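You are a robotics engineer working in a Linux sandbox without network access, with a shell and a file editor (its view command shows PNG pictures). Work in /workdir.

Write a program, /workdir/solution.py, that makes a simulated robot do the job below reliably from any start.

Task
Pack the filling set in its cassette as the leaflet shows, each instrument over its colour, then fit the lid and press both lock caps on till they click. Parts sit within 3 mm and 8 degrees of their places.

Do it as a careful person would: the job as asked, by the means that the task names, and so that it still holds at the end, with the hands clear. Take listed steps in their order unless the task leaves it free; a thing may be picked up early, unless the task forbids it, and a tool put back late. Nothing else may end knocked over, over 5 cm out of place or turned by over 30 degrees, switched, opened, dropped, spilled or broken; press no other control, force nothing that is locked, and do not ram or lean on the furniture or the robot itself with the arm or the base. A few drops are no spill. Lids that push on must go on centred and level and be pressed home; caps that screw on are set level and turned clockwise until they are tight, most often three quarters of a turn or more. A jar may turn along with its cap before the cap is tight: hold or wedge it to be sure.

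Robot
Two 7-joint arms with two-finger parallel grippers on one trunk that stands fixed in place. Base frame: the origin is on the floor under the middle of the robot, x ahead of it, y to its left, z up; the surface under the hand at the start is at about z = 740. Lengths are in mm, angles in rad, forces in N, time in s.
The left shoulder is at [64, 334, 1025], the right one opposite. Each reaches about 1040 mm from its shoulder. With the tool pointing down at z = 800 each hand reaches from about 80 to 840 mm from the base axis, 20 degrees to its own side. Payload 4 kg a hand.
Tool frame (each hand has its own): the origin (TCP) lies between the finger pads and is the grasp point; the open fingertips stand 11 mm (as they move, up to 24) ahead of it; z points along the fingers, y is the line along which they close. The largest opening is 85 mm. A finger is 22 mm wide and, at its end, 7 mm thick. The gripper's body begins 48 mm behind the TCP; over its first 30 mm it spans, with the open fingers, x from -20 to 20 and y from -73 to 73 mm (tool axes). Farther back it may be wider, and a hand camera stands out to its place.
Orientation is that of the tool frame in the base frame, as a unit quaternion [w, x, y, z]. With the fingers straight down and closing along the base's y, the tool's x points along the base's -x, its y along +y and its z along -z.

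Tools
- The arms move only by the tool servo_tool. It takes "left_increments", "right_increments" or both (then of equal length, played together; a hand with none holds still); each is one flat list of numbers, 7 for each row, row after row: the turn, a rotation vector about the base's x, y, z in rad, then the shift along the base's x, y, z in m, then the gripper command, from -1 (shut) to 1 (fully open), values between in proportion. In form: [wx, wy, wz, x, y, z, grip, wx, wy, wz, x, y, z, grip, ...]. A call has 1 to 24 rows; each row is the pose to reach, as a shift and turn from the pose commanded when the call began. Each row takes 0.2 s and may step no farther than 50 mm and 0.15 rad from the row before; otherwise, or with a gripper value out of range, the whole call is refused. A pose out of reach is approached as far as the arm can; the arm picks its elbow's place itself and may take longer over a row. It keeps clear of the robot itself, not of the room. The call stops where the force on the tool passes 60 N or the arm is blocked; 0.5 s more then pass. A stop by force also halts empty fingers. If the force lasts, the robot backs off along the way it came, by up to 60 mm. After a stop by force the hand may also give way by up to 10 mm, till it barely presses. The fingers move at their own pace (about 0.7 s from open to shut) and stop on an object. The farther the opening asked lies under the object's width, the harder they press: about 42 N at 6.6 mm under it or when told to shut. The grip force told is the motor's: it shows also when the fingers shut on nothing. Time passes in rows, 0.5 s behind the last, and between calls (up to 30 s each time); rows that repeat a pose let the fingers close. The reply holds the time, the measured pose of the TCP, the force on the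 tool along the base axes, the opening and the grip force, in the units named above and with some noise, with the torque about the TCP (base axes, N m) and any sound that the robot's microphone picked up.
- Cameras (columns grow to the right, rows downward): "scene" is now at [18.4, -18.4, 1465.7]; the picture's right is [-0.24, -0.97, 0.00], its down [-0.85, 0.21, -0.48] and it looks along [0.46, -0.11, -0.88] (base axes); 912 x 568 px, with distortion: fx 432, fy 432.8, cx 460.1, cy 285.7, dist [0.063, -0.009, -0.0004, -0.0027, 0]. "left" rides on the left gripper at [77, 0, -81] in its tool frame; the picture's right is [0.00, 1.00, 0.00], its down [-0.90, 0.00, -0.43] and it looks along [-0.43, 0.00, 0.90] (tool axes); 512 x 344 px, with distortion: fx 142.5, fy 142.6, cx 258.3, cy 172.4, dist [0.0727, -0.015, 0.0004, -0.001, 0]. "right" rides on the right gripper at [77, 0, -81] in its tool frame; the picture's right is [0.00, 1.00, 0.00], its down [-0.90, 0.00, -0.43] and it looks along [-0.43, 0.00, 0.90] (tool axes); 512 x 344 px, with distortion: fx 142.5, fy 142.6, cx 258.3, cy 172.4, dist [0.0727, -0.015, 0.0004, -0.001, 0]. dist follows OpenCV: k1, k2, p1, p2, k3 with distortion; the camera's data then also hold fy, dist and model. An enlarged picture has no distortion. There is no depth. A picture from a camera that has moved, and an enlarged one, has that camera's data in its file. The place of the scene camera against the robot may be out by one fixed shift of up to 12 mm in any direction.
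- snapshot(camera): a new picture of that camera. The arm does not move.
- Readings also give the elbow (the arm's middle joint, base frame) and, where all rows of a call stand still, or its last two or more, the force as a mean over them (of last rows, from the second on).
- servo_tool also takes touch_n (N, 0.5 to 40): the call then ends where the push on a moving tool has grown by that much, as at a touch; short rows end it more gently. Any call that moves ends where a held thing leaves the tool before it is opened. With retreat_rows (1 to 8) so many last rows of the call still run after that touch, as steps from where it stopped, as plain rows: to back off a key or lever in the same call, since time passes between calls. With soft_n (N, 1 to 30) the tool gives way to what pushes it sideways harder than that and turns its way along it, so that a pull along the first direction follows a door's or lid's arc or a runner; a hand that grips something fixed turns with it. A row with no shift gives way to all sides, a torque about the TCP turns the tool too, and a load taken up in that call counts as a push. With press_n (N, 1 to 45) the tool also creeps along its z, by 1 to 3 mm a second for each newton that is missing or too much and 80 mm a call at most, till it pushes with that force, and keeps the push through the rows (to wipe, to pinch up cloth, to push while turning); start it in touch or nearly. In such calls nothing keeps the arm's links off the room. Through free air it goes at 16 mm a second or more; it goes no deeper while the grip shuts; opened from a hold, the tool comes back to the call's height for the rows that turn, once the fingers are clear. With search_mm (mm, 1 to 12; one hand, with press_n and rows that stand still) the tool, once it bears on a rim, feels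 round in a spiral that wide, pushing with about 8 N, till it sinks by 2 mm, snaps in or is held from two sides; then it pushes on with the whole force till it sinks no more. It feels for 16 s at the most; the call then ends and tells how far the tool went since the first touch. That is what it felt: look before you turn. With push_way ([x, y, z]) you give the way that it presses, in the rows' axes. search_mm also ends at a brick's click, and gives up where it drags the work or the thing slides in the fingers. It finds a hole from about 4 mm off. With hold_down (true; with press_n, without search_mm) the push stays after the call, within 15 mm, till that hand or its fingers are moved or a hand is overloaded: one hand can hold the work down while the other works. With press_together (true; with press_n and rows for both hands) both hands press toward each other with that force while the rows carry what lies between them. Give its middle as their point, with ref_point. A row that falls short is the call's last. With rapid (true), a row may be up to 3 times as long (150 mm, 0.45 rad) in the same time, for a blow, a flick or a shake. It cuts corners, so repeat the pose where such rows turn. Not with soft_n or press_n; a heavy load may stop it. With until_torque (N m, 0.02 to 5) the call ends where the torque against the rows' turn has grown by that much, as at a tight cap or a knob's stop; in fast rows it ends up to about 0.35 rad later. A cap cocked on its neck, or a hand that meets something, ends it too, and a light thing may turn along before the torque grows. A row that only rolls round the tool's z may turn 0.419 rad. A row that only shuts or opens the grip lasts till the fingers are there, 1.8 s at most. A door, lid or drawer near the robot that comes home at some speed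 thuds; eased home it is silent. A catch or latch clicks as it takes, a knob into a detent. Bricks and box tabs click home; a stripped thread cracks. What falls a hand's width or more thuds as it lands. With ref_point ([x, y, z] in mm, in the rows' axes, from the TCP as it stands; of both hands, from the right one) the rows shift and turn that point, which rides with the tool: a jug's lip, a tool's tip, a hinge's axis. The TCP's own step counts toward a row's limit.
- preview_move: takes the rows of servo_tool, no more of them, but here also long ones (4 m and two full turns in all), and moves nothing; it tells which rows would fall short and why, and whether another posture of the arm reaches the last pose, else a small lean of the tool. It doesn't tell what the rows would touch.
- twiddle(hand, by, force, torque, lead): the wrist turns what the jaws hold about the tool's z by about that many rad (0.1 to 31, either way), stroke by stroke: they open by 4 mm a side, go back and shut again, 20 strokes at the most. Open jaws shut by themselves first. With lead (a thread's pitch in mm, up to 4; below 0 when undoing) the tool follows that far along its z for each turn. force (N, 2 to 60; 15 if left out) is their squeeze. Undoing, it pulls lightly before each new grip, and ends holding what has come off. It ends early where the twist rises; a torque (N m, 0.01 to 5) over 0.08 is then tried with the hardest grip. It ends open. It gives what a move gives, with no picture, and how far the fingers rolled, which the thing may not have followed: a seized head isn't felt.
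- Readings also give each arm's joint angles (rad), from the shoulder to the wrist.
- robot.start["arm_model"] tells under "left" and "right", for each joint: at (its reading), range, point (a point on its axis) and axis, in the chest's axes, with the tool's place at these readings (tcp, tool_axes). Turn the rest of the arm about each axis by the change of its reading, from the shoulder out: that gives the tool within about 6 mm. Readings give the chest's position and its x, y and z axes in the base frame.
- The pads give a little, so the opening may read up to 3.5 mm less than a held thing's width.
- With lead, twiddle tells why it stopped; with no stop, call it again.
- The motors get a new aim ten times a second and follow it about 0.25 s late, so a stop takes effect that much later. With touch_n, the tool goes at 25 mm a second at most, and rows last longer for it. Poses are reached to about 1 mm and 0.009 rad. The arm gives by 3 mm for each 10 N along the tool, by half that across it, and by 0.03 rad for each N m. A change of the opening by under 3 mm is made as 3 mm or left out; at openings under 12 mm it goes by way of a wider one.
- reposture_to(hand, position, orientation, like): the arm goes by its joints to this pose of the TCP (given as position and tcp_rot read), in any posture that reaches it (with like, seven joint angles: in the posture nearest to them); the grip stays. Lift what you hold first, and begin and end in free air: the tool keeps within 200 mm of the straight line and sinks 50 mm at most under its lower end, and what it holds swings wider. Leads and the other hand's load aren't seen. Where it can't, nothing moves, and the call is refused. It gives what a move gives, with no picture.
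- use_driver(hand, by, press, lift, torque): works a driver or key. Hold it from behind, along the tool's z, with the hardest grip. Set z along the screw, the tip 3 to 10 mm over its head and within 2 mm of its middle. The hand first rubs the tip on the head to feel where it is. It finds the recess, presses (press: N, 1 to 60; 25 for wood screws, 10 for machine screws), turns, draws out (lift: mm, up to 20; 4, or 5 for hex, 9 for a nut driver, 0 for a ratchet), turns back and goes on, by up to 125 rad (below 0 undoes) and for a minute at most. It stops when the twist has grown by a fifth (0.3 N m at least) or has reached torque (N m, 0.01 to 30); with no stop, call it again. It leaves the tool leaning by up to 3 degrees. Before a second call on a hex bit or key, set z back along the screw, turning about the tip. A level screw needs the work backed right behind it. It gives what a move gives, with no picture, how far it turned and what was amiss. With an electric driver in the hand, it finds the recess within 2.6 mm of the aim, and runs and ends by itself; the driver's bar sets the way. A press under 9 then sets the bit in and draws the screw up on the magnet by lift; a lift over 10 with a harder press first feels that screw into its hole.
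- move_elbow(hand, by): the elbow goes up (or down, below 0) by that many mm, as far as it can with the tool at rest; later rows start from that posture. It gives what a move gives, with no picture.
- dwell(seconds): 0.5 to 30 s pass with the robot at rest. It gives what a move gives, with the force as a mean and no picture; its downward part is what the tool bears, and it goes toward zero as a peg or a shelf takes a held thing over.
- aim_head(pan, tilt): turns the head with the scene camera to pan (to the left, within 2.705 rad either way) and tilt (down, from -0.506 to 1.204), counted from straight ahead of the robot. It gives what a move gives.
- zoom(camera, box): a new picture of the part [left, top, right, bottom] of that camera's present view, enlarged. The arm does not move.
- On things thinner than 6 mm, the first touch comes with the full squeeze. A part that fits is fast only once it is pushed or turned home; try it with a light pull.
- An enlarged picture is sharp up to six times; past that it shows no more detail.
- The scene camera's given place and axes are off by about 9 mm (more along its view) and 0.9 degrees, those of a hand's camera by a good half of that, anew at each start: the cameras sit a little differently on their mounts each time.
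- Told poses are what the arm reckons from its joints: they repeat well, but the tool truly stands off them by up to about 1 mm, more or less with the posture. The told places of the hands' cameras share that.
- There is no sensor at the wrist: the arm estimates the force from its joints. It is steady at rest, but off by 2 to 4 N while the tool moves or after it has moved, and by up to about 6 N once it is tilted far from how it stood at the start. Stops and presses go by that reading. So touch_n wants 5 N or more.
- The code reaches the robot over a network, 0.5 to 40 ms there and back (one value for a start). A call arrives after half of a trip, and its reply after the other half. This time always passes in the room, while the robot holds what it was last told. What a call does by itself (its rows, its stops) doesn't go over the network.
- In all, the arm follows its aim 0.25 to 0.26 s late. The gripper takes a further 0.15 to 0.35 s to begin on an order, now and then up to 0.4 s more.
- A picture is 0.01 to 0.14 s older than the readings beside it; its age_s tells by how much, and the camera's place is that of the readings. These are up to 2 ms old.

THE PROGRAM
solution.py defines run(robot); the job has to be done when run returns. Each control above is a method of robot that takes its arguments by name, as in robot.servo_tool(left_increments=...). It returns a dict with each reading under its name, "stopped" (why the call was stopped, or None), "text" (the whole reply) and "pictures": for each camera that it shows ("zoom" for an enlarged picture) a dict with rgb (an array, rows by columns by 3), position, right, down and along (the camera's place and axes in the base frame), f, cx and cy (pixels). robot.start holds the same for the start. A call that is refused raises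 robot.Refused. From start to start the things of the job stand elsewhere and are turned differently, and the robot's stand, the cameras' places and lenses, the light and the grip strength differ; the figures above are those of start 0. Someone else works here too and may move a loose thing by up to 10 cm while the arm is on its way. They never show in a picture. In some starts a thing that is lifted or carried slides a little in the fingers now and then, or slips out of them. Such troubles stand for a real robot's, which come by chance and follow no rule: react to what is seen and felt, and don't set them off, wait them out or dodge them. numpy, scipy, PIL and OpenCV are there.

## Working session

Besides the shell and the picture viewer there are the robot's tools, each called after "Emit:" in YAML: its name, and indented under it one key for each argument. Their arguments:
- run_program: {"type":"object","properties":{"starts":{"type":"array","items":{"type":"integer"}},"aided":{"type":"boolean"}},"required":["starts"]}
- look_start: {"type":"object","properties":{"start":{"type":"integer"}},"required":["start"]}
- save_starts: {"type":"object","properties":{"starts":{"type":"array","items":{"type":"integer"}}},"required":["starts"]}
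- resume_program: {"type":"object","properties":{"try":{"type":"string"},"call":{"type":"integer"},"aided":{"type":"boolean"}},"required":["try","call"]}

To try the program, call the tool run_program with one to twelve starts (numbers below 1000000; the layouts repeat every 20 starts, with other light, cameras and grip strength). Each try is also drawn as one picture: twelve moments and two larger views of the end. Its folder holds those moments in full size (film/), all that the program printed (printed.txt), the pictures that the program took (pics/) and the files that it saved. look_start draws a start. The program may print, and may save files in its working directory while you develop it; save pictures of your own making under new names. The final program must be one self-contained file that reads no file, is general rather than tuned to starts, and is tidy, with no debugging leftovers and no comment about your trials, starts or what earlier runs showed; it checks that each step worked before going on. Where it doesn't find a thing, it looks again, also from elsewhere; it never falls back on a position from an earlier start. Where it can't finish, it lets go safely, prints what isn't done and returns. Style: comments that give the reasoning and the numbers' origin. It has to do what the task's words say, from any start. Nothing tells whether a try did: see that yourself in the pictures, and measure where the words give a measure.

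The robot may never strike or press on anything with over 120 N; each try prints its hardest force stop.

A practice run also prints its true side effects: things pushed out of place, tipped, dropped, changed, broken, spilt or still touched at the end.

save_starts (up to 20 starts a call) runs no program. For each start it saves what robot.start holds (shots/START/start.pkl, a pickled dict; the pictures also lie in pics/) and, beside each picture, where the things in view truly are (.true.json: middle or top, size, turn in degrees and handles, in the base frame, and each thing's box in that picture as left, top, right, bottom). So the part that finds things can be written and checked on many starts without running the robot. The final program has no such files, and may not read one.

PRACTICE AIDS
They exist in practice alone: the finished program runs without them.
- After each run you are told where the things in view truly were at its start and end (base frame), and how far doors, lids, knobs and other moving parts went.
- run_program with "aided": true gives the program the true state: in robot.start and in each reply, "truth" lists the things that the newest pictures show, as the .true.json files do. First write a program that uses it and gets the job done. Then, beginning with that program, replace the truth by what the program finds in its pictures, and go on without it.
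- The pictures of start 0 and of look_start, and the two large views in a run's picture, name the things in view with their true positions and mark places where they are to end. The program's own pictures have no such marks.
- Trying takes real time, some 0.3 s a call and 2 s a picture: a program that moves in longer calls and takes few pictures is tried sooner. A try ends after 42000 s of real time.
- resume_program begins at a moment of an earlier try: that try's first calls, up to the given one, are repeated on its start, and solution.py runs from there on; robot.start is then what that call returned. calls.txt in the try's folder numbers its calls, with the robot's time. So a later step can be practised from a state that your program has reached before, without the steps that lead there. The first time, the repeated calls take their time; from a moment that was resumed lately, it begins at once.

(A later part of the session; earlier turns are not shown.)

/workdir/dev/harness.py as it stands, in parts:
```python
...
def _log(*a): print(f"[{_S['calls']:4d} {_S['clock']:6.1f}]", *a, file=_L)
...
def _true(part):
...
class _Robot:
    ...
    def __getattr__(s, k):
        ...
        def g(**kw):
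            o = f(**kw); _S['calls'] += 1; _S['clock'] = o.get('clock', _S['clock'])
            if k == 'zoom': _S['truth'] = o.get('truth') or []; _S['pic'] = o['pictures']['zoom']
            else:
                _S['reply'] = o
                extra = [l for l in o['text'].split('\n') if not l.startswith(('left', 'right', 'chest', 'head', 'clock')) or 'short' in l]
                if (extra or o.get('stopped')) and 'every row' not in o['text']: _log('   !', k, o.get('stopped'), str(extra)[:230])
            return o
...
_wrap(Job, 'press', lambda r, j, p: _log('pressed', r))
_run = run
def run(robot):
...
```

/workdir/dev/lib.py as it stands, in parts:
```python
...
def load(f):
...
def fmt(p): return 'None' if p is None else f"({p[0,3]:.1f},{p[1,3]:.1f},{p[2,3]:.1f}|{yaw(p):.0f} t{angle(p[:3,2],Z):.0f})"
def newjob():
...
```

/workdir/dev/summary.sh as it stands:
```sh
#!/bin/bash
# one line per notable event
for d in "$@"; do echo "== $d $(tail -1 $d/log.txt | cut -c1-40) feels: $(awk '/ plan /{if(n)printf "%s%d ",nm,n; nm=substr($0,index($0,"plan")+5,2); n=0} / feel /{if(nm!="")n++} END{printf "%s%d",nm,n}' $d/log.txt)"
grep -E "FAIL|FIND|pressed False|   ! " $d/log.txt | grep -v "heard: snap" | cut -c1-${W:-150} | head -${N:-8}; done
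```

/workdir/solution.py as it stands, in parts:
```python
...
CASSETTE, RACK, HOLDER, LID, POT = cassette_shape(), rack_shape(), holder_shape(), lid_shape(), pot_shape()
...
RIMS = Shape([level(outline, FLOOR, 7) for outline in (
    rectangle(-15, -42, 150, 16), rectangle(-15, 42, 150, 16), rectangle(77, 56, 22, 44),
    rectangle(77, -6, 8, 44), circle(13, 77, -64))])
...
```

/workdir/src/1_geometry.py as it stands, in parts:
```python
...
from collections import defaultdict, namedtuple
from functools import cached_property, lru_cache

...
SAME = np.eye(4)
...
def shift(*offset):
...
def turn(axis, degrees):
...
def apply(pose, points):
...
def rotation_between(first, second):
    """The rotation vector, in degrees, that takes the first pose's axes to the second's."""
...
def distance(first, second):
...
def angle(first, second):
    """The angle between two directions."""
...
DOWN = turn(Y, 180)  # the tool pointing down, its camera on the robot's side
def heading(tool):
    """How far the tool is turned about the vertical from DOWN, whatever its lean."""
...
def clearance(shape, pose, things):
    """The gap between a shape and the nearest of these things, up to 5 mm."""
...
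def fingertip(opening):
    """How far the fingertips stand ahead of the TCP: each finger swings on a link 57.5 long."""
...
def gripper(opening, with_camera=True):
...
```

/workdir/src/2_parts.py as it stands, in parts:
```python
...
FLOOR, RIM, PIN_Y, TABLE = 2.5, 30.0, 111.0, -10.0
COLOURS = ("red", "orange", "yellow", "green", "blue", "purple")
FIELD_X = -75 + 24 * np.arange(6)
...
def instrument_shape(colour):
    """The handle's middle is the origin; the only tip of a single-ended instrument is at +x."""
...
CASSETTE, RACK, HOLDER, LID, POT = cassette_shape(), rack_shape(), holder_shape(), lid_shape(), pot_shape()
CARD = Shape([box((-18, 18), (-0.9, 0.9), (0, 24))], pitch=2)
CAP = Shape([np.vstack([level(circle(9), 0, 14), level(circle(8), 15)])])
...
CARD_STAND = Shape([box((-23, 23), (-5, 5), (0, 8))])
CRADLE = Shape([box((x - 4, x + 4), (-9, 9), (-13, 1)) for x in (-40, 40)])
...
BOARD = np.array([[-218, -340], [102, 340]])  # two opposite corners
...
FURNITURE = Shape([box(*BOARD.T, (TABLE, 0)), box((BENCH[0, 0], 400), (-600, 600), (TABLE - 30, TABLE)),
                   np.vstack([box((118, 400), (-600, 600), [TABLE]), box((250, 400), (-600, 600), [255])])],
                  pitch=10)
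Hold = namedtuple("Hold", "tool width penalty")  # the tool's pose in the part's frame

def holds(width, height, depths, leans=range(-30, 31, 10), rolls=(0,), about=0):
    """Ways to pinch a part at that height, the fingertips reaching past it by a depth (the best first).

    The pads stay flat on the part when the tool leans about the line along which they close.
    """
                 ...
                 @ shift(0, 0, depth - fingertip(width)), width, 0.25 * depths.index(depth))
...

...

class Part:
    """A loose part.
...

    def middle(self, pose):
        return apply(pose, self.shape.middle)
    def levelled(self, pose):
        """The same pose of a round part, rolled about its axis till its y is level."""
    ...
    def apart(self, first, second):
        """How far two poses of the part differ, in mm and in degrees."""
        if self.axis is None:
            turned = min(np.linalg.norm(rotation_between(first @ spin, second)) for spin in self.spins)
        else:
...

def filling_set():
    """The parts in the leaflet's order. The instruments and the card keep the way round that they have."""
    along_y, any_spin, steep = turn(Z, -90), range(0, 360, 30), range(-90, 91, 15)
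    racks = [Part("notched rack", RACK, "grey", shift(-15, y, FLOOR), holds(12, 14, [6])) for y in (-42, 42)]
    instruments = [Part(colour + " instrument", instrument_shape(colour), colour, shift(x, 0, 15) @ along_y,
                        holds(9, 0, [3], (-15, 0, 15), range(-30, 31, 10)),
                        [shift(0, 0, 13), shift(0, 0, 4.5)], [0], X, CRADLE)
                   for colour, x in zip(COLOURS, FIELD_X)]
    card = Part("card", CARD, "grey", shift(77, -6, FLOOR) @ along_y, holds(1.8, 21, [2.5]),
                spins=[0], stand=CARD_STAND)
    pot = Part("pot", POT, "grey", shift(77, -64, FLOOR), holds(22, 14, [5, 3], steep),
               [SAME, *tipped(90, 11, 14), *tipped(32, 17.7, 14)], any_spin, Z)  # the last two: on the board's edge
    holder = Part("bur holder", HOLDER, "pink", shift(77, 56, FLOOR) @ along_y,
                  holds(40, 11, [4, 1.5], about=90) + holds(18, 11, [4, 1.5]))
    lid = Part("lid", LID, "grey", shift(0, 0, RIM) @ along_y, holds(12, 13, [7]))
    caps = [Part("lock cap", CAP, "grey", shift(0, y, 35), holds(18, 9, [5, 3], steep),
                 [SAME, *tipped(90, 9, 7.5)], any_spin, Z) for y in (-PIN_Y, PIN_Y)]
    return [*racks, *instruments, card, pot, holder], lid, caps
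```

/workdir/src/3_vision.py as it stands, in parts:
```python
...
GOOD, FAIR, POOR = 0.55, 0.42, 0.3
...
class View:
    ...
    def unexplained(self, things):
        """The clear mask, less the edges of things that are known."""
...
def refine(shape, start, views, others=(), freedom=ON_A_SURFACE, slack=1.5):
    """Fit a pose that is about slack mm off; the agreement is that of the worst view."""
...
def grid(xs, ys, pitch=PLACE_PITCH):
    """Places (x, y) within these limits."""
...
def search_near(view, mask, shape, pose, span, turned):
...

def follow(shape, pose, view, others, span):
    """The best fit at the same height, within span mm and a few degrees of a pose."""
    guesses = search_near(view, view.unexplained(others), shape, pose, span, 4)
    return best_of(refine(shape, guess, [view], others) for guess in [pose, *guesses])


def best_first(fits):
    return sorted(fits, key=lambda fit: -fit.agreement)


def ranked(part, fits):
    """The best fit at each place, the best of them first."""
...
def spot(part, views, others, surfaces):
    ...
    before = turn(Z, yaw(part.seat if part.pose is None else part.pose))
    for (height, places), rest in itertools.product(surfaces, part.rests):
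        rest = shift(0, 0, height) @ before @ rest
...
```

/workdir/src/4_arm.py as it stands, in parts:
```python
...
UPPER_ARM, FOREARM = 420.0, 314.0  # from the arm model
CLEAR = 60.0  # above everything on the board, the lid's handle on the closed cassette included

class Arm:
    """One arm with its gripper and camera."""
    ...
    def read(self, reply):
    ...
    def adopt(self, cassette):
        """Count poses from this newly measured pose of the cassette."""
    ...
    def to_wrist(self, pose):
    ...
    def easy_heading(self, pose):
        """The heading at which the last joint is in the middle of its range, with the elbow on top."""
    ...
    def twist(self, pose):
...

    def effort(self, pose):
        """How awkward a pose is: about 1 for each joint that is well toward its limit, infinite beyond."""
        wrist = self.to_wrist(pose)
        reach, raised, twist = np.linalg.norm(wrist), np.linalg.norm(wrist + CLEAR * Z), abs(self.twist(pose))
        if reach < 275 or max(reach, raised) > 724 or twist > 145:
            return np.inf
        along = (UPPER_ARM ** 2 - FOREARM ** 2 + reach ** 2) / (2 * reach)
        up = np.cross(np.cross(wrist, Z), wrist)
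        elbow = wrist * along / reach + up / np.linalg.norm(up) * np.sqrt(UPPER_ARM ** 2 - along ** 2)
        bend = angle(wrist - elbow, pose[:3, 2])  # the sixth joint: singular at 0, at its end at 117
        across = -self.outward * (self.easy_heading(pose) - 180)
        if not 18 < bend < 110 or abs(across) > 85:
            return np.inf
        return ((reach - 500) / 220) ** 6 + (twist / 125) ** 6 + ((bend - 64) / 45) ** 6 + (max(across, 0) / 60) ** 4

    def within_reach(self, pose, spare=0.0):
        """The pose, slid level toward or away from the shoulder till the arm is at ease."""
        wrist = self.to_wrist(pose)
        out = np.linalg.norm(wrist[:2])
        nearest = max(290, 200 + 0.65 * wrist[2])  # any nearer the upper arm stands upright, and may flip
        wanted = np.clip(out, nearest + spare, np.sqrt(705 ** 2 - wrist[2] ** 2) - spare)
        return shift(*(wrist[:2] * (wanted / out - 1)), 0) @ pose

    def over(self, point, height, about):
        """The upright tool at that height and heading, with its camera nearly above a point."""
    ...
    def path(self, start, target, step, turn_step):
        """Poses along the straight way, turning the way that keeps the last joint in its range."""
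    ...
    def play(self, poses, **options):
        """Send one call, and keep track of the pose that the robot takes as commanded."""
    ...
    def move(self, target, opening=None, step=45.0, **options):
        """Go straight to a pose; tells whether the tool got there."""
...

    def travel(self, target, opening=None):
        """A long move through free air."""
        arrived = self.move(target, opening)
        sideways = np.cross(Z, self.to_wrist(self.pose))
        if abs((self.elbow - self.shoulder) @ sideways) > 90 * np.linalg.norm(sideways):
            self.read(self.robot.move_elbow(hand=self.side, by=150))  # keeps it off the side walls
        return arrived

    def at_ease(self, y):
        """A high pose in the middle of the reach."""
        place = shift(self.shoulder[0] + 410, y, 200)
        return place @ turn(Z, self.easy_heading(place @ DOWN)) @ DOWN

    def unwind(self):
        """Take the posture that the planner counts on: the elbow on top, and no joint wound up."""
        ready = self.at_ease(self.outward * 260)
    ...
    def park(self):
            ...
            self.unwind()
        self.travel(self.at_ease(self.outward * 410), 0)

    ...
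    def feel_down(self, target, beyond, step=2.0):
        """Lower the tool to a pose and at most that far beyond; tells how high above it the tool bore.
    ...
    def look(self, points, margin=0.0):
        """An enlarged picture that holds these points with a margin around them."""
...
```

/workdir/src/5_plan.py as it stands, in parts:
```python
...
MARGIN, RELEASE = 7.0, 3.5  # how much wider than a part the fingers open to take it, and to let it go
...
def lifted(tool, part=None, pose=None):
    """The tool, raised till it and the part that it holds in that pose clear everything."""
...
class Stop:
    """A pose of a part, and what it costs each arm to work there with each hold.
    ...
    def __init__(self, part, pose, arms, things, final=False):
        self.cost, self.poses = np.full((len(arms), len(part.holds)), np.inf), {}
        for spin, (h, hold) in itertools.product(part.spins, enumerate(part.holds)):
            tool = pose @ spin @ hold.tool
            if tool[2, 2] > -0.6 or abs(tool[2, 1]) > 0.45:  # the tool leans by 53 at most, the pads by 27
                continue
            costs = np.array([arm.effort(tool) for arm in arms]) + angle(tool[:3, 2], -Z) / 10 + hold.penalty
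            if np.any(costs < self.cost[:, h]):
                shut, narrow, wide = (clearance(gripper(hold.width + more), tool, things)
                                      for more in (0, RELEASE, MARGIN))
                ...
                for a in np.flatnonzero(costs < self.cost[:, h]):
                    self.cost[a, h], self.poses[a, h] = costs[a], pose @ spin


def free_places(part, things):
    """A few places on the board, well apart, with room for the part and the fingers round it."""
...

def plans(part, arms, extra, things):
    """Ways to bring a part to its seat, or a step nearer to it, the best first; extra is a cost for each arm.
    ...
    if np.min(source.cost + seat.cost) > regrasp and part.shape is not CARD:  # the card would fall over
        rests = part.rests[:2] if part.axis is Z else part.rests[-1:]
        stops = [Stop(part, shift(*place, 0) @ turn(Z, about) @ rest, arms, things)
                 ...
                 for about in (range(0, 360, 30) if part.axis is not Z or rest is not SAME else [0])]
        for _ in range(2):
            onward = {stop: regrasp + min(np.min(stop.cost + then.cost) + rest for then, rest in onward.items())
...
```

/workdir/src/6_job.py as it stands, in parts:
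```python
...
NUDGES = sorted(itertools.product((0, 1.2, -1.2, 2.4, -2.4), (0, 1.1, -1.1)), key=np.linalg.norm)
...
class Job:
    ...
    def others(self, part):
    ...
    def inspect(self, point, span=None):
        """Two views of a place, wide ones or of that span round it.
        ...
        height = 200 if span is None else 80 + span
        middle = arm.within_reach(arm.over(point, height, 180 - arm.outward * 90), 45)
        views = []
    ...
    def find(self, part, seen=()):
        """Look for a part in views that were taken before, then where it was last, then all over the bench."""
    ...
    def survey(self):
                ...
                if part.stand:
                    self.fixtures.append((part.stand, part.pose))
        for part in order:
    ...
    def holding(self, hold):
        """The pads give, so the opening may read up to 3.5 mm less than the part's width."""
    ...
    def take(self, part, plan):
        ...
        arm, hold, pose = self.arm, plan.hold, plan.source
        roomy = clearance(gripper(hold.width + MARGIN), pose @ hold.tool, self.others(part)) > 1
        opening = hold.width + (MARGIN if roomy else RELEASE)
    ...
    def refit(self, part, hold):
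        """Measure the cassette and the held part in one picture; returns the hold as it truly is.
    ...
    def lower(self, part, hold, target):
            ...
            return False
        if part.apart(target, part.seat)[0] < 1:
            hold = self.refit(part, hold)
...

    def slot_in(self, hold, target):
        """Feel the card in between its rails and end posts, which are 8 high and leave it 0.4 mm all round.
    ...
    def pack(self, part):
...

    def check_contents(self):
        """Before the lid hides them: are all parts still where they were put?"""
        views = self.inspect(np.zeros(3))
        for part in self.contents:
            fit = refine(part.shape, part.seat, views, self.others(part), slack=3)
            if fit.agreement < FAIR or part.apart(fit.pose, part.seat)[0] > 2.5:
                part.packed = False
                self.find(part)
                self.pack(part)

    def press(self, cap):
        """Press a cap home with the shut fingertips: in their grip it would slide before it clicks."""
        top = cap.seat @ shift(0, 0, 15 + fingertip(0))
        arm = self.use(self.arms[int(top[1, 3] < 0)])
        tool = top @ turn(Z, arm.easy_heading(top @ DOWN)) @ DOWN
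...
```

```bash
cd /workdir && cp -r src /tmp/src_015 && python - <<'E'
import re
def sub(f,a,b):
    s=open(f).read(); assert s.count(a)==1,(f,a,s.count(a)); open(f,'w').write(s.replace(a,b))
def between(f,a,b,new):
    s=open(f).read(); i=s.index(a); j=s.index(b,i) if b else len(s); open(f,'w').write(s[:i]+new+s[j:])

# ---- arm
f='src/4_arm.py'
sub(f,'''CLEAR = 60.0''','''SIDE_ROOM = 490.0  # for the joints' middles: the side walls stand at 585, and the links' radius is 65
CLEAR = 60.0''')
between(f,'    def effort(','    def within_reach','''    def effort(self, pose):
        """How awkward a pose is: about 1 for each joint that is well toward its limit, infinite beyond."""
        wrist = self.to_wrist(pose)
        reach, raised = np.linalg.norm(wrist), np.linalg.norm(wrist + CLEAR * Z)
        across = -self.outward * (self.easy_heading(pose) - 180)  # beyond 65 the arm has to dodge the chest
        if reach < 275 or max(reach, raised) > 724 or not -85 < across < 65 or abs(self.twist(pose)) > 145:
            return np.inf
        # The elbow can be anywhere on a circle round the line from the shoulder to the wrist.
        centre = wrist * (UPPER_ARM ** 2 - FOREARM ** 2 + reach ** 2) / (2 * reach ** 2)
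        side = np.cross(Z, wrist) * np.sqrt((UPPER_ARM ** 2 - centre @ centre) / (wrist[:2] @ wrist[:2]))
        top = np.cross(wrist, side) / reach
        forearm = wrist - centre - top
        bend = angle(forearm, pose[:3, 2])  # the sixth joint: singular at 0, at its end at 117
        x, y, _ = np.cross(forearm, pose[:3, 2]) @ pose[:3, :3]
        roll = np.degrees(np.arctan2(x, -y))  # the last joint, at its end at 175
        # The robot lets the elbow stray outward from the top, and farther to spare the last joint.
        stray = np.radians(50 if -self.outward * roll > 100 else 20)
        elbow = centre + top * np.cos(stray) + self.outward * side * np.sin(stray)
        if not 18 < bend < 110 or abs(roll) > 150 or np.abs(self.shoulder + [elbow, wrist])[:, 1].max() > SIDE_ROOM:
            return np.inf
        return ((reach - 500) / 220) ** 6 + (roll / 125) ** 6 + ((bend - 64) / 45) ** 6 + (max(across, 0) / 58) ** 4

''')
between(f,'    def travel(','    def at_ease','''    def travel(self, target, opening=None):
        """A long move through free air, in stages, so that the elbow can't stray as far as a side wall."""
        self.asked = self.asked if opening is None else opening
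        poses = self.path(self.aim, target, 45, 8)
        while True:
            sideways = np.cross(Z, self.to_wrist(self.pose))
            if abs((self.elbow - self.shoulder) @ sideways) > 95 * np.linalg.norm(sideways):
                self.read(self.robot.move_elbow(hand=self.side, by=200))
            if len(poses) <= 8:
                return self.move(target)
            if self.play(poses[:6])["stopped"]:
                return False
            poses = poses[6:]

''')
sub(f,'self.outward * 410), 0)','self.outward * 370), 0)')

# ---- parts
f='src/2_parts.py'
between(f,'def holds(','class Part','''def holds(width, pinch, depths, leans=range(-30, 31, 10), rolls=(0,), about=0, penalty=0.0):
    """Ways to pinch a part at that point, the fingertips reaching past it by a depth (the best first).

    The pads stay flat on the part when the tool leans about the line along which they close.
    """
    return [Hold(shift(pinch) @ turn(Z, about) @ turn(X, roll) @ turn(Y, lean) @ turn(Z, flip) @ DOWN
                 @ shift(0, 0, depth - fingertip(width)), width, penalty + depths.index(depth))
            for depth, lean, roll, flip in itertools.product(depths, leans, rolls, (0, 180))]


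def tipped(axis, degrees, height, middle):
    """A part tipped over that far, one way and the other, with its middle at that height."""
    return [shift(0, 0, height) @ turn(axis, way * degrees) @ shift(0, 0, -middle) for way in (1, -1)]


''')
between(f,'class Part:','    def middle(','''@dataclass(eq=False)
class Part:
    name: str
    shape: Shape
    colour: str
    seat: np.ndarray
    holds: list
    rests: tuple = (SAME,)  # the ways in which it can lie on a flat surface
    props: tuple = ()  # the ways in which it may lie propped on something
    spins: tuple = (0, 180)  # the turns about its own z that make no difference to the packing
    axis: np.ndarray = None  # about which it is round
    stand: Shape = None  # what holds it at the start
    leeway: float = 2.2  # how high it may be felt over its seat; caught on a rim it stands 3.3 or more
    pose: np.ndarray = None
    home: np.ndarray = None  # its pose in its stand
    packed: bool = False

''')
sub(f,'''rotation_between(first @ spin, second)) for spin in self.spins)''','''rotation_between(first @ turn(Z, spin), second)) for spin in self.spins)''')
between(f,'def filling_set',None,'''def filling_set():
    """The parts in the leaflet's order. The instruments and the card keep the way round that they have."""
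    along_y, any_spin, steep, rolls = turn(Z, -90), range(0, 360, 30), range(-90, 91, 15), range(-30, 31, 10)

    # A rack on its side is stood up by three of its teeth, with a corner of each pad in a notch.
    ways = (holds(12, 14 * Z, [6]) + holds(19, 9.5 * Z, [4], [0], (-90, 90))
            + holds(61.8, 1.4 * Z, [-10.5], (-45, 45), about=90))
    racks = [Part("notched rack", RACK, "grey", shift(-15, y, FLOOR), ways, [SAME, *tipped(X, 90, 6, 0)])
             for y in (-42, 42)]

    # An instrument that has fallen may be free only near one end.
    ways = holds(9, 0 * X, [5, 3], (-15, 0, 15), rolls)
    ways += [hold for x in (-40, -20, 20, 40) for hold in holds(9, x * X, [3], [0], rolls, penalty=3)]
    instruments = [Part(colour + " instrument", instrument_shape(colour), colour, shift(x, 0, 15.5) @ along_y, ways,
                        [shift(0, 0, 4.7)], [shift(0, 0, 13)], [0], X, CRADLE, leeway=4)
                   for colour, x in zip(COLOURS, FIELD_X)]

    card = Part("card", CARD, "grey", shift(77, -6, FLOOR) @ along_y, holds(1.8, 21 * Z, [2.5]),
                spins=[0], stand=CARD_STAND)
    pot = Part("pot", POT, "grey", shift(77, -64, FLOOR), holds(22, 14 * Z, [5, 3], steep),
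               [SAME, *tipped(Y, 90, 11, 14)], tipped(Y, 32, 17.7, 14), any_spin, Z)  # propped on the board's edge
    holder = Part("bur holder", HOLDER, "pink", shift(77, 56, FLOOR) @ along_y,
                  holds(40, 11 * Z, [4, 1.5], steep, about=90) + holds(18, 11 * Z, [4, 1.5]),
                  [SAME, *tipped(X, 90, 9, 7)])
    lid = Part("lid", LID, "grey", shift(0, 0, RIM) @ along_y, holds(12, 13 * Z, [7]))
    caps = [Part("lock cap", CAP, "grey", shift(0, y, 35), holds(18, 9 * Z, [5, 3], steep),
                 [SAME, *tipped(Y, 90, 9, 7.5)], spins=any_spin, axis=Z, leeway=5)  # it first rests on the pin's bead
            for y in (-PIN_Y, PIN_Y)]
    return [*racks, *instruments, card, pot, holder], lid, caps


''')
sub('src/1_geometry.py','from functools','from dataclasses import dataclass\nfrom functools')

# ---- vision
f='src/3_vision.py'
sub(f,'itertools.product(surfaces, part.rests)','itertools.product(surfaces, [*part.rests, *part.props])')
between(f,'def follow(','def best_first','''def follow(shape, pose, view, others, span):
    """The best fit at the same height, within span mm and a few degrees of a pose.

    A rack that is out by one tooth fits nearly as well, so a far fit has to be clearly the better one.
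    """
    guesses = search_near(view, view.unexplained(others), shape, pose, span, 4)
    fits = [refine(shape, guess, [view], others) for guess in [pose, *guesses]]
    return max(fits, key=lambda fit: fit.agreement - 0.1 * (distance(fit.pose, pose) > 10))


''')

# ---- plan
f='src/5_plan.py'
between(f,'        for spin, (h, hold) in','            costs = np.array','''        for spin, (h, hold) in itertools.product(part.spins, enumerate(part.holds)):
            spun = pose @ turn(Z, spin)
            tool = spun @ hold.tool
            # The tool may lean by 53, but less at the seat, since the arm's error grows with it; the pads by 27.
            if angle(tool[:3, 2], -Z) > (36 if final else 53) or abs(tool[2, 1]) > 0.45:
                continue
''')
sub(f,'costs[a], pose @ spin','costs[a], spun')
between(f,'def free_places(','def plans(','''def free_poses(part, things):
    """Poses on the board with room for the part and the fingers round it: for each turn, a few well apart."""
    places = grid(*BOARD.T, 10)
    taken = KDTree(np.vstack([apply(pose, thing.points)[:, :2] for thing, pose in things if thing is not FURNITURE]))
    for rest, about in itertools.product(part.rests[:2], range(0, 360, 30)):
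        if rest is SAME and about and about in part.spins:
            continue
        pose = turn(Z, about) @ rest
        outline = places[:, None] + apply(pose, part.shape.points[::len(part.shape.points) // 40])[:, :2]
        room = taken.query(outline)[0].min(axis=1)
        free = np.all((outline > BOARD[0]) & (outline < BOARD[1]), axis=(1, 2)) & (np.abs(places).max(axis=1) > 100)
        merit = np.minimum(room, 45) - np.linalg.norm(places - part.pose[:2, 3], axis=1) / 20
        free &= room > 8
        for _ in range(3):
            if free.any():
                place = places[free][merit[free].argmax()]
                free &= np.linalg.norm(places - place, axis=1) > 120
                yield shift(*place, 0) @ pose


''')
between(f,'        rests = part.rests[:2] if','        for _ in range(2)','''        poses = [*free_poses(part, things), *([] if part.home is None else [part.home])]
        stops = [Stop(part, pose, arms, things) for pose in poses]
''')

# ---- job
f='src/6_job.py'
sub(f,'''        middle = arm.within_reach(arm.over(point, height, 180 - arm.outward * 90), 45)''','''        about = 180 + arm.outward * (90 if abs(point[1]) > 280 else -90)  # near a wall the wrist keeps inward
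        middle = arm.within_reach(arm.over(point, height, about), 45)''')
sub(f,'''                    self.fixtures.append((part.stand, part.pose))''','''                    part.home = part.pose
                    self.fixtures.append((part.stand, part.home))''')
between(f,'        if part.apart(target, part.seat)[0] < 1:','    def slot_in','''        if part.apart(target, part.seat)[0] > 1:
            return self.set_down(hold, target, np.inf)  # anywhere else, it is down where it touches
        hold = self.refit(part, hold)
        return self.slot_in(hold, target) if part.shape is CARD else self.set_down(hold, target, part.leeway)

    def set_down(self, hold, target, leeway):
        arm = self.arm
        for along, across in NUDGES:
            tool = target @ shift(along, across, 0) @ hold.tool
            arm.move(shift(0, 0, 14) @ tool, step=10, touch_n=10)  # just above the pins, teeth and rims
            if not self.holding(hold):
                return False
            height = arm.feel_down(tool, 4)
            if height < leeway:
                arm.move(shift(0, 0, height - 0.3) @ tool)
                return True
            arm.move(shift(0, 0, max(height + 4, 14)) @ tool)
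        return False

''')
sub(f,'''        roomy = clearance(gripper(hold.width + MARGIN), pose @ hold.tool, self.others(part)) > 1''','''        roomy = clearance(gripper(hold.width + MARGIN), pose @ hold.tool, self.others(part) + [(part.shape, pose)]) > 1''')
between(f,'    def check_contents','    def press','''    def check_contents(self):
        """Before the lid hides them: are all parts still where they were put? A doubt gets a closer look."""
        def in_place(part, views):
            fit = refine(part.shape, part.seat, views, self.others(part), slack=3)
            return fit.agreement > FAIR and part.apart(fit.pose, part.seat)[0] < 2.5

        wide = self.inspect(np.zeros(3))
        for part in self.contents:
            if not (in_place(part, wide) or in_place(part, self.inspect(part.middle(part.seat), part.shape.radius + 25))):
                part.packed = False
                self.find(part)
                self.pack(part)

''')
E
sed -i "s/extra = \[l for l in o\['text'\].split('\\\\n') if not l.startswith(('left', 'right', 'chest', 'head', 'clock'))/extra = [l for l in o['text'].split('\\\\n') if not l.startswith(('left', 'right', 'chest', 'head', 'clock', 'stops so'))/" dev/harness.py; grep -c "stops so" dev/harness.py; cat dev/t_plan.py
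```

```text
1
exec(open('/workdir/dev/lib.py').read())
import json,sys
class R: pass
for s in (map(int,sys.argv[1:]) if sys.argv[1:] else range(20)):
    L={}
    for c in ['scene','left','right']:
        for t in json.load(open(f'shots/{s}/pics/000_{c}.true.json'))['things']: L[t['name'],tuple(t['centre'])]=t
    L=list(L.values()); r=R(); r.start=pickle.load(open(f'shots/{s}/start.pkl','rb'))
    C=np.array([t for t in L if 'cassette' in t['name']][0]['centre'])*[1,1,0]+[0,0,750]
    arms=[Arm(r,h) for h in('left','right')]
    for a in arms: a.adopt(shift(C))
    inner,lid,caps=filling_set(); parts=inner+[lid]+caps; fix=[(FURNITURE,SAME),(CASSETTE,SAME)]
    for p in parts:
        key=p.colour+' handled' if 'instr' in p.name else p.name
        t=[t for t in L if key in t['name']][0]; L.remove(t); P=np.array(t['centre'])-C
        if 'instr' in p.name: p.pose=shift(P[0],-242,12.5)@turn(Z,-90)
        elif p.name=='pot' and t['tilt']>10: p.pose=shift(P)@turn(Z,180)@turn(Y,t['tilt'])@shift(0,0,-12)
        else: p.pose=p.levelled(shift(P[0],P[1],0)@turn(Z,t['yaw']+(0 if p.name=='card' or 'holder' in p.name else 90)))
        if p.stand: fix.append((p.stand,p.pose))
    out=[]; last=None; t0=time.time()
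    for p in parts:
        for k in range(4):
            things=fix+[(q.shape,q.pose) for q in parts if q is not p]
            pl=next(plans(p,arms,[0 if a is last else .7 for a in arms],things),None)
            if pl is None: out.append(p.name+' NONE'); p.pose=p.seat; break
            last=pl.arm; a,b=pl.source@pl.hold.tool,pl.target@pl.hold.tool; seat=distance(pl.target,p.seat)<.1
            g=[min(clearance(gripper(pl.hold.width+m),T,things),9) for T,m in((a,MARGIN),(b,RELEASE))]
            out.append(f"{p.name[:4]}:{last.side[0]}"+(f" l{angle(a[:3,2],-Z):.0f}/{angle(b[:3,2],-Z):.0f}" if angle(a[:3,2],-Z)+angle(b[:3,2],-Z)>1 else '')+(f" g{g[0]:.1f}/{g[1]:.1f}" if g[0]<2 or s==0 and g[1]<2 else '')+('' if seat else f' ->{pl.target[:2,3].round()}'))
            p.pose=p.levelled(pl.target)
            if seat: break
    print(s,C[:2],' | '.join(out),f'{time.time()-t0:.0f}s')
```

```bash
cd /workdir && cat > dev/t_plan.py <<'E'
exec(open('/workdir/dev/lib.py').read())
import json,sys
class R: pass
def scene(s):
    L={}
    for c in ['scene','left','right']:
        for t in json.load(open(f'shots/{s}/pics/000_{c}.true.json'))['things']: L[t['name'],tuple(t['centre'])]=t
    L=list(L.values()); r=R(); r.start=pickle.load(open(f'shots/{s}/start.pkl','rb'))
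    C=np.array([t for t in L if 'cassette' in t['name']][0]['centre'])*[1,1,0]+[0,0,750]
    j=newjob(); j.arms=[Arm(r,h) for h in('left','right')]; j.C=C
    for a in j.arms: a.adopt(shift(C))
    for p in j.parts:
        key=p.colour+' handled' if 'instr' in p.name else p.name
        t=[t for t in L if key in t['name']][0]; L.remove(t); P=np.array(t['centre'])-C
        if 'instr' in p.name: p.pose=shift(P[0],-242,13)@turn(Z,-90)
        elif p.name=='pot' and t['tilt']>10: p.pose=shift(P)@turn(Z,0 if s==14 else 180)@turn(Y,t['tilt'])@shift(0,0,-14 if t['tilt']<80 else -12)
        else: p.pose=p.levelled(shift(P[0],P[1],0)@turn(Z,t['yaw']+(0 if p.name=='card' or 'holder' in p.name else 90)))
        if p.stand: j.fixtures.append((p.stand,p.pose)); p.home=p.pose
    return j
def chain(j,p,quiet=False):
    out=[]; last=None
    for k in range(4):
        things=j.others(p)
        pl=next(plans(p,j.arms,[0,0],things),None)
        if pl is None: out.append(p.name+' NONE'); break
        a,b=pl.source@pl.hold.tool,pl.target@pl.hold.tool; seat=distance(pl.target,p.seat)<.1
        g=[min(clearance(gripper(pl.hold.width+m),T,things),9) for T,m in((a,MARGIN),(b,RELEASE))]
        h=[i for i,x in enumerate(p.holds) if x is pl.hold][0]
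        txt=(f" l{angle(a[:3,2],-Z):.0f}/{angle(b[:3,2],-Z):.0f}" if angle(a[:3,2],-Z)+angle(b[:3,2],-Z)>1 else '')+(f" g{g[0]:.1f}/{g[1]:.1f}" if g[0]<2 else '')+(f' p{pl.hold.penalty:.0f}' if pl.hold.penalty else '')+('' if seat else f' w{pl.hold.width}->{fmt(pl.target)}')
        if txt or not quiet or k: out.append(f"{p.name[:4]}:{pl.arm.side[0]}"+txt)
        p.pose=p.levelled(pl.target)
        if seat: break
    p.pose=p.seat
    return out
if __name__=='__main__':
  for s in (map(int,sys.argv[1:]) if sys.argv[1:] else range(20)):
    j=scene(s); t0=time.time()
    print(s,j.C[:2],'|'.join(x for p in j.parts for x in chain(j,p,True)),f'{time.time()-t0:.0f}s',flush=True)
E
export OMP_NUM_THREADS=1; python dev/t_plan.py 0 1 3 8 10 14 > /tmp/a.txt 2>&1 & python dev/t_plan.py 15 17 19 16 4 > /tmp/b.txt 2>&1; wait; cat /tmp/a.txt /tmp/b.txt
```

```text
0 [474. -85.] red :r l20/20 p1|oran:r l10/10|yell:r l10/10|gree:r l10/10|blue:r l10/10|purp:r l10/10|pot:l l15/15|lock:l l15/15 16s
1 [474. -35.] red :r l20/20 p1|oran:r l10/10|yell:r l10/10|gree:r l10/10|blue:r l10/10|purp:r l10/10|pot:l l1/30 p1|lock:l l15/15|lock:l l15/15 16s
3 [524. -85.] red :r l20/20 p1|oran:r l10/10|yell:r l10/10|gree:r l10/10|blue:r l10/10|purp:r l10/10|pot:l l15/15 17s
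8 [524. -85.] red :r l20/20 p1|oran:r l10/10|yell:r l10/10|gree:r l10/10|blue:r l10/10|purp:r l10/10|pot:r l16/30 w22->(-198.0,20.0,0.0|150 t0)|pot:r|bur :r p1 29s
10 [474. -35.] red :r l20/20 p1|oran:r l10/10|yell:r l10/10|gree:r l10/10|blue:r l10/10|purp:r l10/10|pot NONE|lock:l l15/15|lock:l l15/15 22s
14 [574.  15.] red :r l20/20 p1|oran:r l10/10|yell:r l10/10|gree:r l10/10|blue:r l10/10|purp:r l10/10|pot:l l46/45 g1.5/4.4 w22->(-198.0,-150.0,0.0|-90 t0)|pot:r|bur :l p1 29s
15 [474. -85.] red :r l20/20 p1|oran:r l10/10|yell:r l10/10|gree:r l10/10|blue:r l10/10|purp:r l10/10|pot:r l13/45 w22->(-188.0,140.0,0.0|-150 t0)|pot:r|lock:l l15/15 27s
17 [574. -35.] red :r l20/20 p1|oran:r l10/10|yell:r l10/10|gree:r l10/10|blue:r l10/10|purp:r l10/10|pot:r w22->(-205.0,242.1,11.0|-60 t90)|pot:r l45/45 g1.6/4.4 w22->(-148.0,10.0,0.0|90 t0)|pot:r|bur :r w18->(-48.0,-150.0,0.0|-120 t0)|bur :r 72s
19 [674. -35.] red :r l20/20|oran:r l10/10|yell:r p1|gree:r p1|blue:r p1|purp:r l15/15 p1|card:r l20/20|pot:r l15/15|bur :l l15/15 p1|lid:l l10/10|lock:r l15/15 14s
16 [474.  15.] red :r l20/20 p1|oran:r l10/10|yell:r l10/10|gree:r l10/10|blue:r l10/10|purp:r l10/10|pot:l l15/15|lock:l l15/15|lock:l l15/15 16s
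4 [574. -85.] red :r l20/20 p1|oran:r l10/10|yell:r l10/10|gree:r l10/10|blue:r l10/10|purp:r l10/10 15s
```

```bash
cd /workdir && python - <<'E'
def sub(f,a,b):
    s=open(f).read(); assert s.count(a)==1,(f,a,s.count(a)); open(f,'w').write(s.replace(a,b))
f='src/2_parts.py'
sub(f,'holds(22, 14 * Z, [5, 3], steep)','holds(22, 14 * Z, [5, 3], range(0, 181, 15))')
sub(f,'holds(18, 9 * Z, [5, 3], steep)','holds(18, 9 * Z, [5, 3], range(0, 181, 15))')
E
cat > /tmp/r.py <<'E'
import sys; sys.argv=sys.argv[:1]; __name__='x'
exec(open('/workdir/dev/t_plan.py').read())
j=scene(0); p=j.parts[2]
for q in j.parts[:2]: q.pose=q.seat
for d in (3,4,5):
  for roll in (-30,-25,-20,-15,-10,10,15,20,25,30):
    h=holds(9,0*X,[d],[0],[roll])[0]
    c=[[clearance(gripper(9+m),P@h.tool,j.others(p)) for m in (0,RELEASE,MARGIN)] for P in (p.pose,p.seat)]
    if c[1][0]>0: print(d,roll,np.round(c,1).tolist())
j=scene(10); print(fmt(j.parts[9].pose)); print(chain(j,j.parts[9]))
E
OMP_NUM_THREADS=1 python /tmp/r.py
```

```text
3 -30 [[4.9, 4.0, 3.2], [4.1, 2.6, 1.1]]
3 -25 [[5.0, 4.9, 4.2], [3.3, 1.7, 0.2]]
3 -20 [[5.0, 5.0, 5.0], [2.6, 0.9, -0.7]]
3 -15 [[5.0, 5.0, 5.0], [1.5, -0.2, -1.3]]
3 -10 [[5.0, 5.0, 5.0], [0.6, -1.1, -2.2]]
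4 -30 [[4.0, 3.2, 2.3], [3.3, 2.1, 0.6]]
4 -25 [[4.7, 4.0, 3.3], [2.9, 1.3, -0.3]]
4 -20 [[5.0, 4.9, 4.3], [2.2, 0.6, -1.1]]
4 -15 [[5.0, 5.0, 5.0], [1.3, -0.4, -1.3]]
4 -10 [[5.0, 5.0, 5.0], [0.5, -1.2, -2.3]]
5 -30 [[3.2, 2.3, 1.5], [2.4, 1.6, 0.1]]
5 -25 [[3.8, 3.1, 2.4], [2.5, 0.9, -0.7]]
5 -20 [[4.5, 3.9, 3.4], [1.9, 0.2, -1.2]]
5 -15 [[5.0, 4.9, 4.5], [1.0, -0.7, -1.4]]
5 -10 [[5.0, 5.0, 5.0], [0.3, -1.1, -2.3]]
(-236.0,-125.0,1.2|180 t91)
['pot NONE']
```

```bash
cd /workdir && python - <<'E'
def sub(f,a,b):
    s=open(f).read(); assert s.count(a)==1,(f,a,s.count(a)); open(f,'w').write(s.replace(a,b))
f='src/2_parts.py'
sub(f,'range(-90, 91, 15), range(-30, 31, 10)','range(-90, 91, 15), (-23, -11, 0, 11, 23)')
sub(f,'ways = holds(9, 0 * X, [5, 3], (-15, 0, 15), rolls)','ways = holds(9, 0 * X, [5], (-15, 0, 15), rolls) + holds(9, 0 * X, [3], (-15, 0, 15), rolls, penalty=3)')
sub(f,'holds(9, x * X, [3], [0], rolls, penalty=3)','holds(9, x * X, [3], [0], rolls, penalty=5)')
E
cat > /tmp/r.py <<'E'
import sys; sys.argv=sys.argv[:1]; __name__='x'
exec(open('/workdir/dev/t_plan.py').read())
j=scene(10); p=j.parts[9]
for q in j.parts[:9]: q.pose=q.seat
print(fmt(p.pose))
for spin in (0,180):
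 for h in p.holds[:26]:
  T=p.pose@turn(Z,spin)@h.tool
  if angle(T[:3,2],-Z)<53: print(spin,T[:3,2].round(2),round(heading(T)),[round(a.effort(T),1) for a in j.arms],[round(clearance(gripper(22+m),T,j.others(p)),1) for m in (0,3.5,7)])
E
OMP_NUM_THREADS=1 python /tmp/r.py
```

```text
(-236.0,-125.0,1.2|180 t91)
180 [ 0.72 -0.   -0.69] 0 [inf, inf] [np.float64(1.2), np.float64(1.3), np.float64(1.5)]
180 [ 0.72 -0.   -0.69] 180 [inf, inf] [np.float64(1.2), np.float64(1.3), np.float64(1.5)]
180 [ 0.52  0.   -0.86] 0 [inf, inf] [np.float64(2.3), np.float64(2.5), np.float64(2.7)]
180 [ 0.52  0.   -0.86] 180 [inf, inf] [np.float64(2.3), np.float64(2.5), np.float64(2.7)]
180 [ 0.28  0.   -0.96] 0 [inf, inf] [np.float64(4.1), np.float64(4.3), np.float64(4.5)]
180 [ 0.28  0.   -0.96] 180 [inf, inf] [np.float64(4.1), np.float64(4.3), np.float64(4.5)]
180 [ 0.02  0.   -1.  ] 0 [inf, inf] [5.0, 5.0, 5.0]
180 [ 0.02  0.   -1.  ] 180 [inf, inf] [5.0, 5.0, 5.0]
180 [-0.24  0.   -0.97] 0 [np.float64(2.5), inf] [np.float64(4.3), np.float64(4.5), np.float64(4.7)]
180 [-0.24  0.   -0.97] 180 [np.float64(1.4), np.float64(1.1)] [np.float64(4.3), np.float64(4.5), np.float64(4.7)]
180 [-0.48  0.   -0.87] 0 [np.float64(2.7), inf] [np.float64(2.5), np.float64(2.7), np.float64(2.9)]
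180 [-0.48  0.   -0.87] 180 [np.float64(0.9), np.float64(0.1)] [np.float64(2.5), np.float64(2.7), np.float64(2.9)]
180 [-0.69  0.   -0.72] 0 [np.float64(2.9), inf] [np.float64(1.3), np.float64(1.4), np.float64(1.6)]
180 [-0.69  0.   -0.72] 180 [np.float64(0.7), np.float64(0.0)] [np.float64(-2.7), np.float64(-2.7), np.float64(-2.7)]
```

```bash
cd /workdir && export OMP_NUM_THREADS=1; python dev/t_plan.py 10 0 14 > /tmp/a.txt 2>&1 & python dev/t_plan.py 15 17 19 > /tmp/b.txt 2>&1; wait; cat /tmp/a.txt /tmp/b.txt | sed 's/|oran.*purp:r l11.11//'
```

```text
10 [474. -35.] red :r l23/23|pot:l l14/15 w22->(-185.0,127.9,11.0|-120 t90)|pot:l l45/45 g1.6/4.4 w22->(-158.0,-140.0,0.0|30 t0)|pot:l|lock:l l15/15|lock:l l15/15 28s
0 [474. -85.] red :r l23/23|pot:l l15/15|lock:l l15/15 13s
14 [574.  15.] red :r l23/23|pot:l l46/45 g1.5/4.4 w22->(-198.0,-150.0,0.0|90 t0)|pot:r|bur :l p1 21s
15 [474. -85.] red :r l23/23|pot:r l13/45 w22->(-188.0,140.0,0.0|30 t0)|pot:r|lock:l l15/15 19s
17 [574. -35.] red :r l23/23|pot:r w22->(-205.0,242.1,11.0|120 t90)|pot:r l45/45 g1.6/4.4 w22->(-148.0,10.0,0.0|-90 t0)|pot:r|bur :r w18->(-48.0,-150.0,0.0|-120 t0)|bur :r 57s
19 [674. -35.] red :r l27/27 g1.1/-0.0|oran:r l11/11|purp:r l15/15|card:r l20/20|pot:r l15/15|bur :l l15/15 p1|lid:l l10/10|lock:r l15/15 11s
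```

```bash
cd /workdir && python - <<'E'
def sub(f,a,b):
    s=open(f).read(); assert s.count(a)==1,(f,a,s.count(a)); open(f,'w').write(s.replace(a,b))
f='src/4_arm.py'
sub(f,'''        if not 18 < bend < 110 or abs(roll) > 150 or np.abs(self.shoulder + [elbow, wrist])[:, 1].max() > SIDE_ROOM:
            return np.inf''','''        out = self.outward * np.r_[(self.shoulder + [elbow, wrist])[:, 1], pose[1, 3]]
        if not 18 < bend < 110 or abs(roll) > 150 or out.max() > SIDE_ROOM or out.min() < -OTHER_SIDE:
            return np.inf''')
sub(f,'''CLEAR = 60.0''','''PARKED, OTHER_SIDE = 370.0, 185.0  # how far out an idle arm waits, and how far toward it the other may work
CLEAR = 60.0''')
sub(f,'self.outward * 370), 0)','self.outward * PARKED), 0)')
f='dev/harness.py'
sub(f,'''            o = f(**kw); _S['calls'] += 1;''','''            key = [x for x in kw if x.endswith('_increments')]
            if k == 'servo_tool' and _S.get('drop') is not None:
                rows = np.reshape(kw[key[0]], (-1, 7)).copy()
                if _S['drop'] < len(rows):
                    n = _S.pop('drop'); rows = np.vstack([rows, rows[-1:], rows[-1:]])[:n + 3]
                    rows[n:, 6] = min(1, (_S['job'].arm.opening + 14) / 42.5 - 1)
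                    f(**{key[0]: rows.ravel().tolist()}); o = f(**{key[0]: [0, 0, 0, 0, 0, 0, -1]}); _S['calls'] += 2
                    o['stopped'] = 'dropped'; _S['reply'] = o; _log('DROP'); return o
                _S['drop'] -= len(rows)
            o = f(**kw); _S['calls'] += 1;''')
s=open(f).read(); s=s[:s.index('_run = run')]+'''_lower, _pack, _choose, _init, _survey = Job.lower, Job.pack, Job.choose, Job.__init__, Job.survey
_rng = np.random.default_rng(_SEED if _SEED else None); _dropped = set()
def _l(j, part, hold, target):
    if any(w in part.name for w in _DROP) and id(part) not in _dropped:
        _dropped.add(id(part)); a = j.arm
        _S['drop'] = int(_rng.integers(2, 6 + len(a.path(lifted(a.aim), lifted(target @ hold.tool), 45, 8))))
    r = _lower(j, part, hold, target); _S.pop('drop', None); return r
def _p(j, part):
    try: _pack(j, part)
    except Unfinished as e:
        if not _DROP: raise
        _log('UNFINISHED', e, _true(part)); _S['lost'] = _S.get('lost', 0) + 1
        if 'rack' in part.name or _S['lost'] > 2: raise
_AF = 'outward side frame mount pose aim asked shoulder sense lens camera elbow opening joints'.split()
def _c(j, part):
    _pk.dump(dict(calls=_S['calls'], C=_S.get('C'), arms=[{k: ({**a.lens, 'rgb': a.lens['rgb'] * 0} if k == 'lens' else getattr(a, k)) for k in _AF} for a in j.arms], arm=j.arms.index(j.arm),
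                  parts=[(p.pose, p.home, p.packed) for p in j.parts]), open(f"state_{_S['calls']}.pkl", 'wb'))
    return _choose(j, part)
def _i(j, robot):
    if not _STATE: return _init(j, robot)
    import zlib, base64
    st = _pk.loads(zlib.decompress(base64.b64decode(_STATE))); _S.update(calls=st['calls'], C=st['C'], job=j)
    j.arms = [Arm.__new__(Arm) for _ in st['arms']]
    for a, d in zip(j.arms, st['arms']): a.__dict__.update(d, robot=robot)
    j.arm = j.arms[st['arm']]; j.contents, j.lid, j.caps = filling_set(); j.parts = [*j.contents, j.lid, *j.caps]; j.begun = True
    j.fixtures = [(FURNITURE, SAME), (CASSETTE, SAME), (RIMS, SAME)]
    for p, (p.pose, p.home, p.packed) in zip(j.parts, st['parts']):
        if p.home is not None: j.fixtures.append((p.stand, p.home))
Job.lower, Job.pack, Job.choose, Job.__init__ = _l, _p, _c, _i
if _STATE: Job.survey = lambda j: None
_run = run
def run(robot):
    _run(_Robot(robot)); _log('end', f"{_time.time()-_S['t0']:.0f}s")
'''
open(f,'w').write(s)
E
cat > build.sh <<'E'
#!/bin/bash
# ./build.sh [final]   env: DROP="rack instr" STATE=runs/../state_N.pkl SEED=n EXTRA=dev/x.py
cd /workdir; cat src/[0-9]_*.py > solution.py
if [ "$1" != final ]; then
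  python - >> solution.py <<P
import zlib,base64
s="$STATE"
print("\n_DROP=%r; _SEED=%s; _STATE=%r"%("$DROP".split(),"${SEED:-0}",base64.b64encode(zlib.compress(open(s,'rb').read())).decode() if s else ''))
P
  cat dev/harness.py $EXTRA >> solution.py
fi
python -m py_compile solution.py && rm -rf __pycache__
E
sed -i 's/"FAIL|FIND|/"FAIL|FIND|UNFIN|/' dev/summary.sh; ./build.sh; OMP_NUM_THREADS=1 python dev/t_plan.py 17 10 | sed 's/|oran.*purp:r l11.11//'
```

```text
17 [574. -35.] red :r l23/23|pot:l w22->(-198.0,-154.0,11.0|-90 t90)|pot:l l45/45 g1.6/3.9 w22->(-68.0,-150.0,0.0|90 t0)|pot:r|bur :r w18->(-48.0,-150.0,0.0|-120 t0)|bur :r 57s
10 [474. -35.] red :r l23/23|pot:l l14/15 w22->(-185.0,127.9,11.0|-120 t90)|pot:l l45/45 g1.6/4.4 w22->(-158.0,-140.0,0.0|30 t0)|pot:l|lock:l l15/15|lock:l l15/15 29s
```

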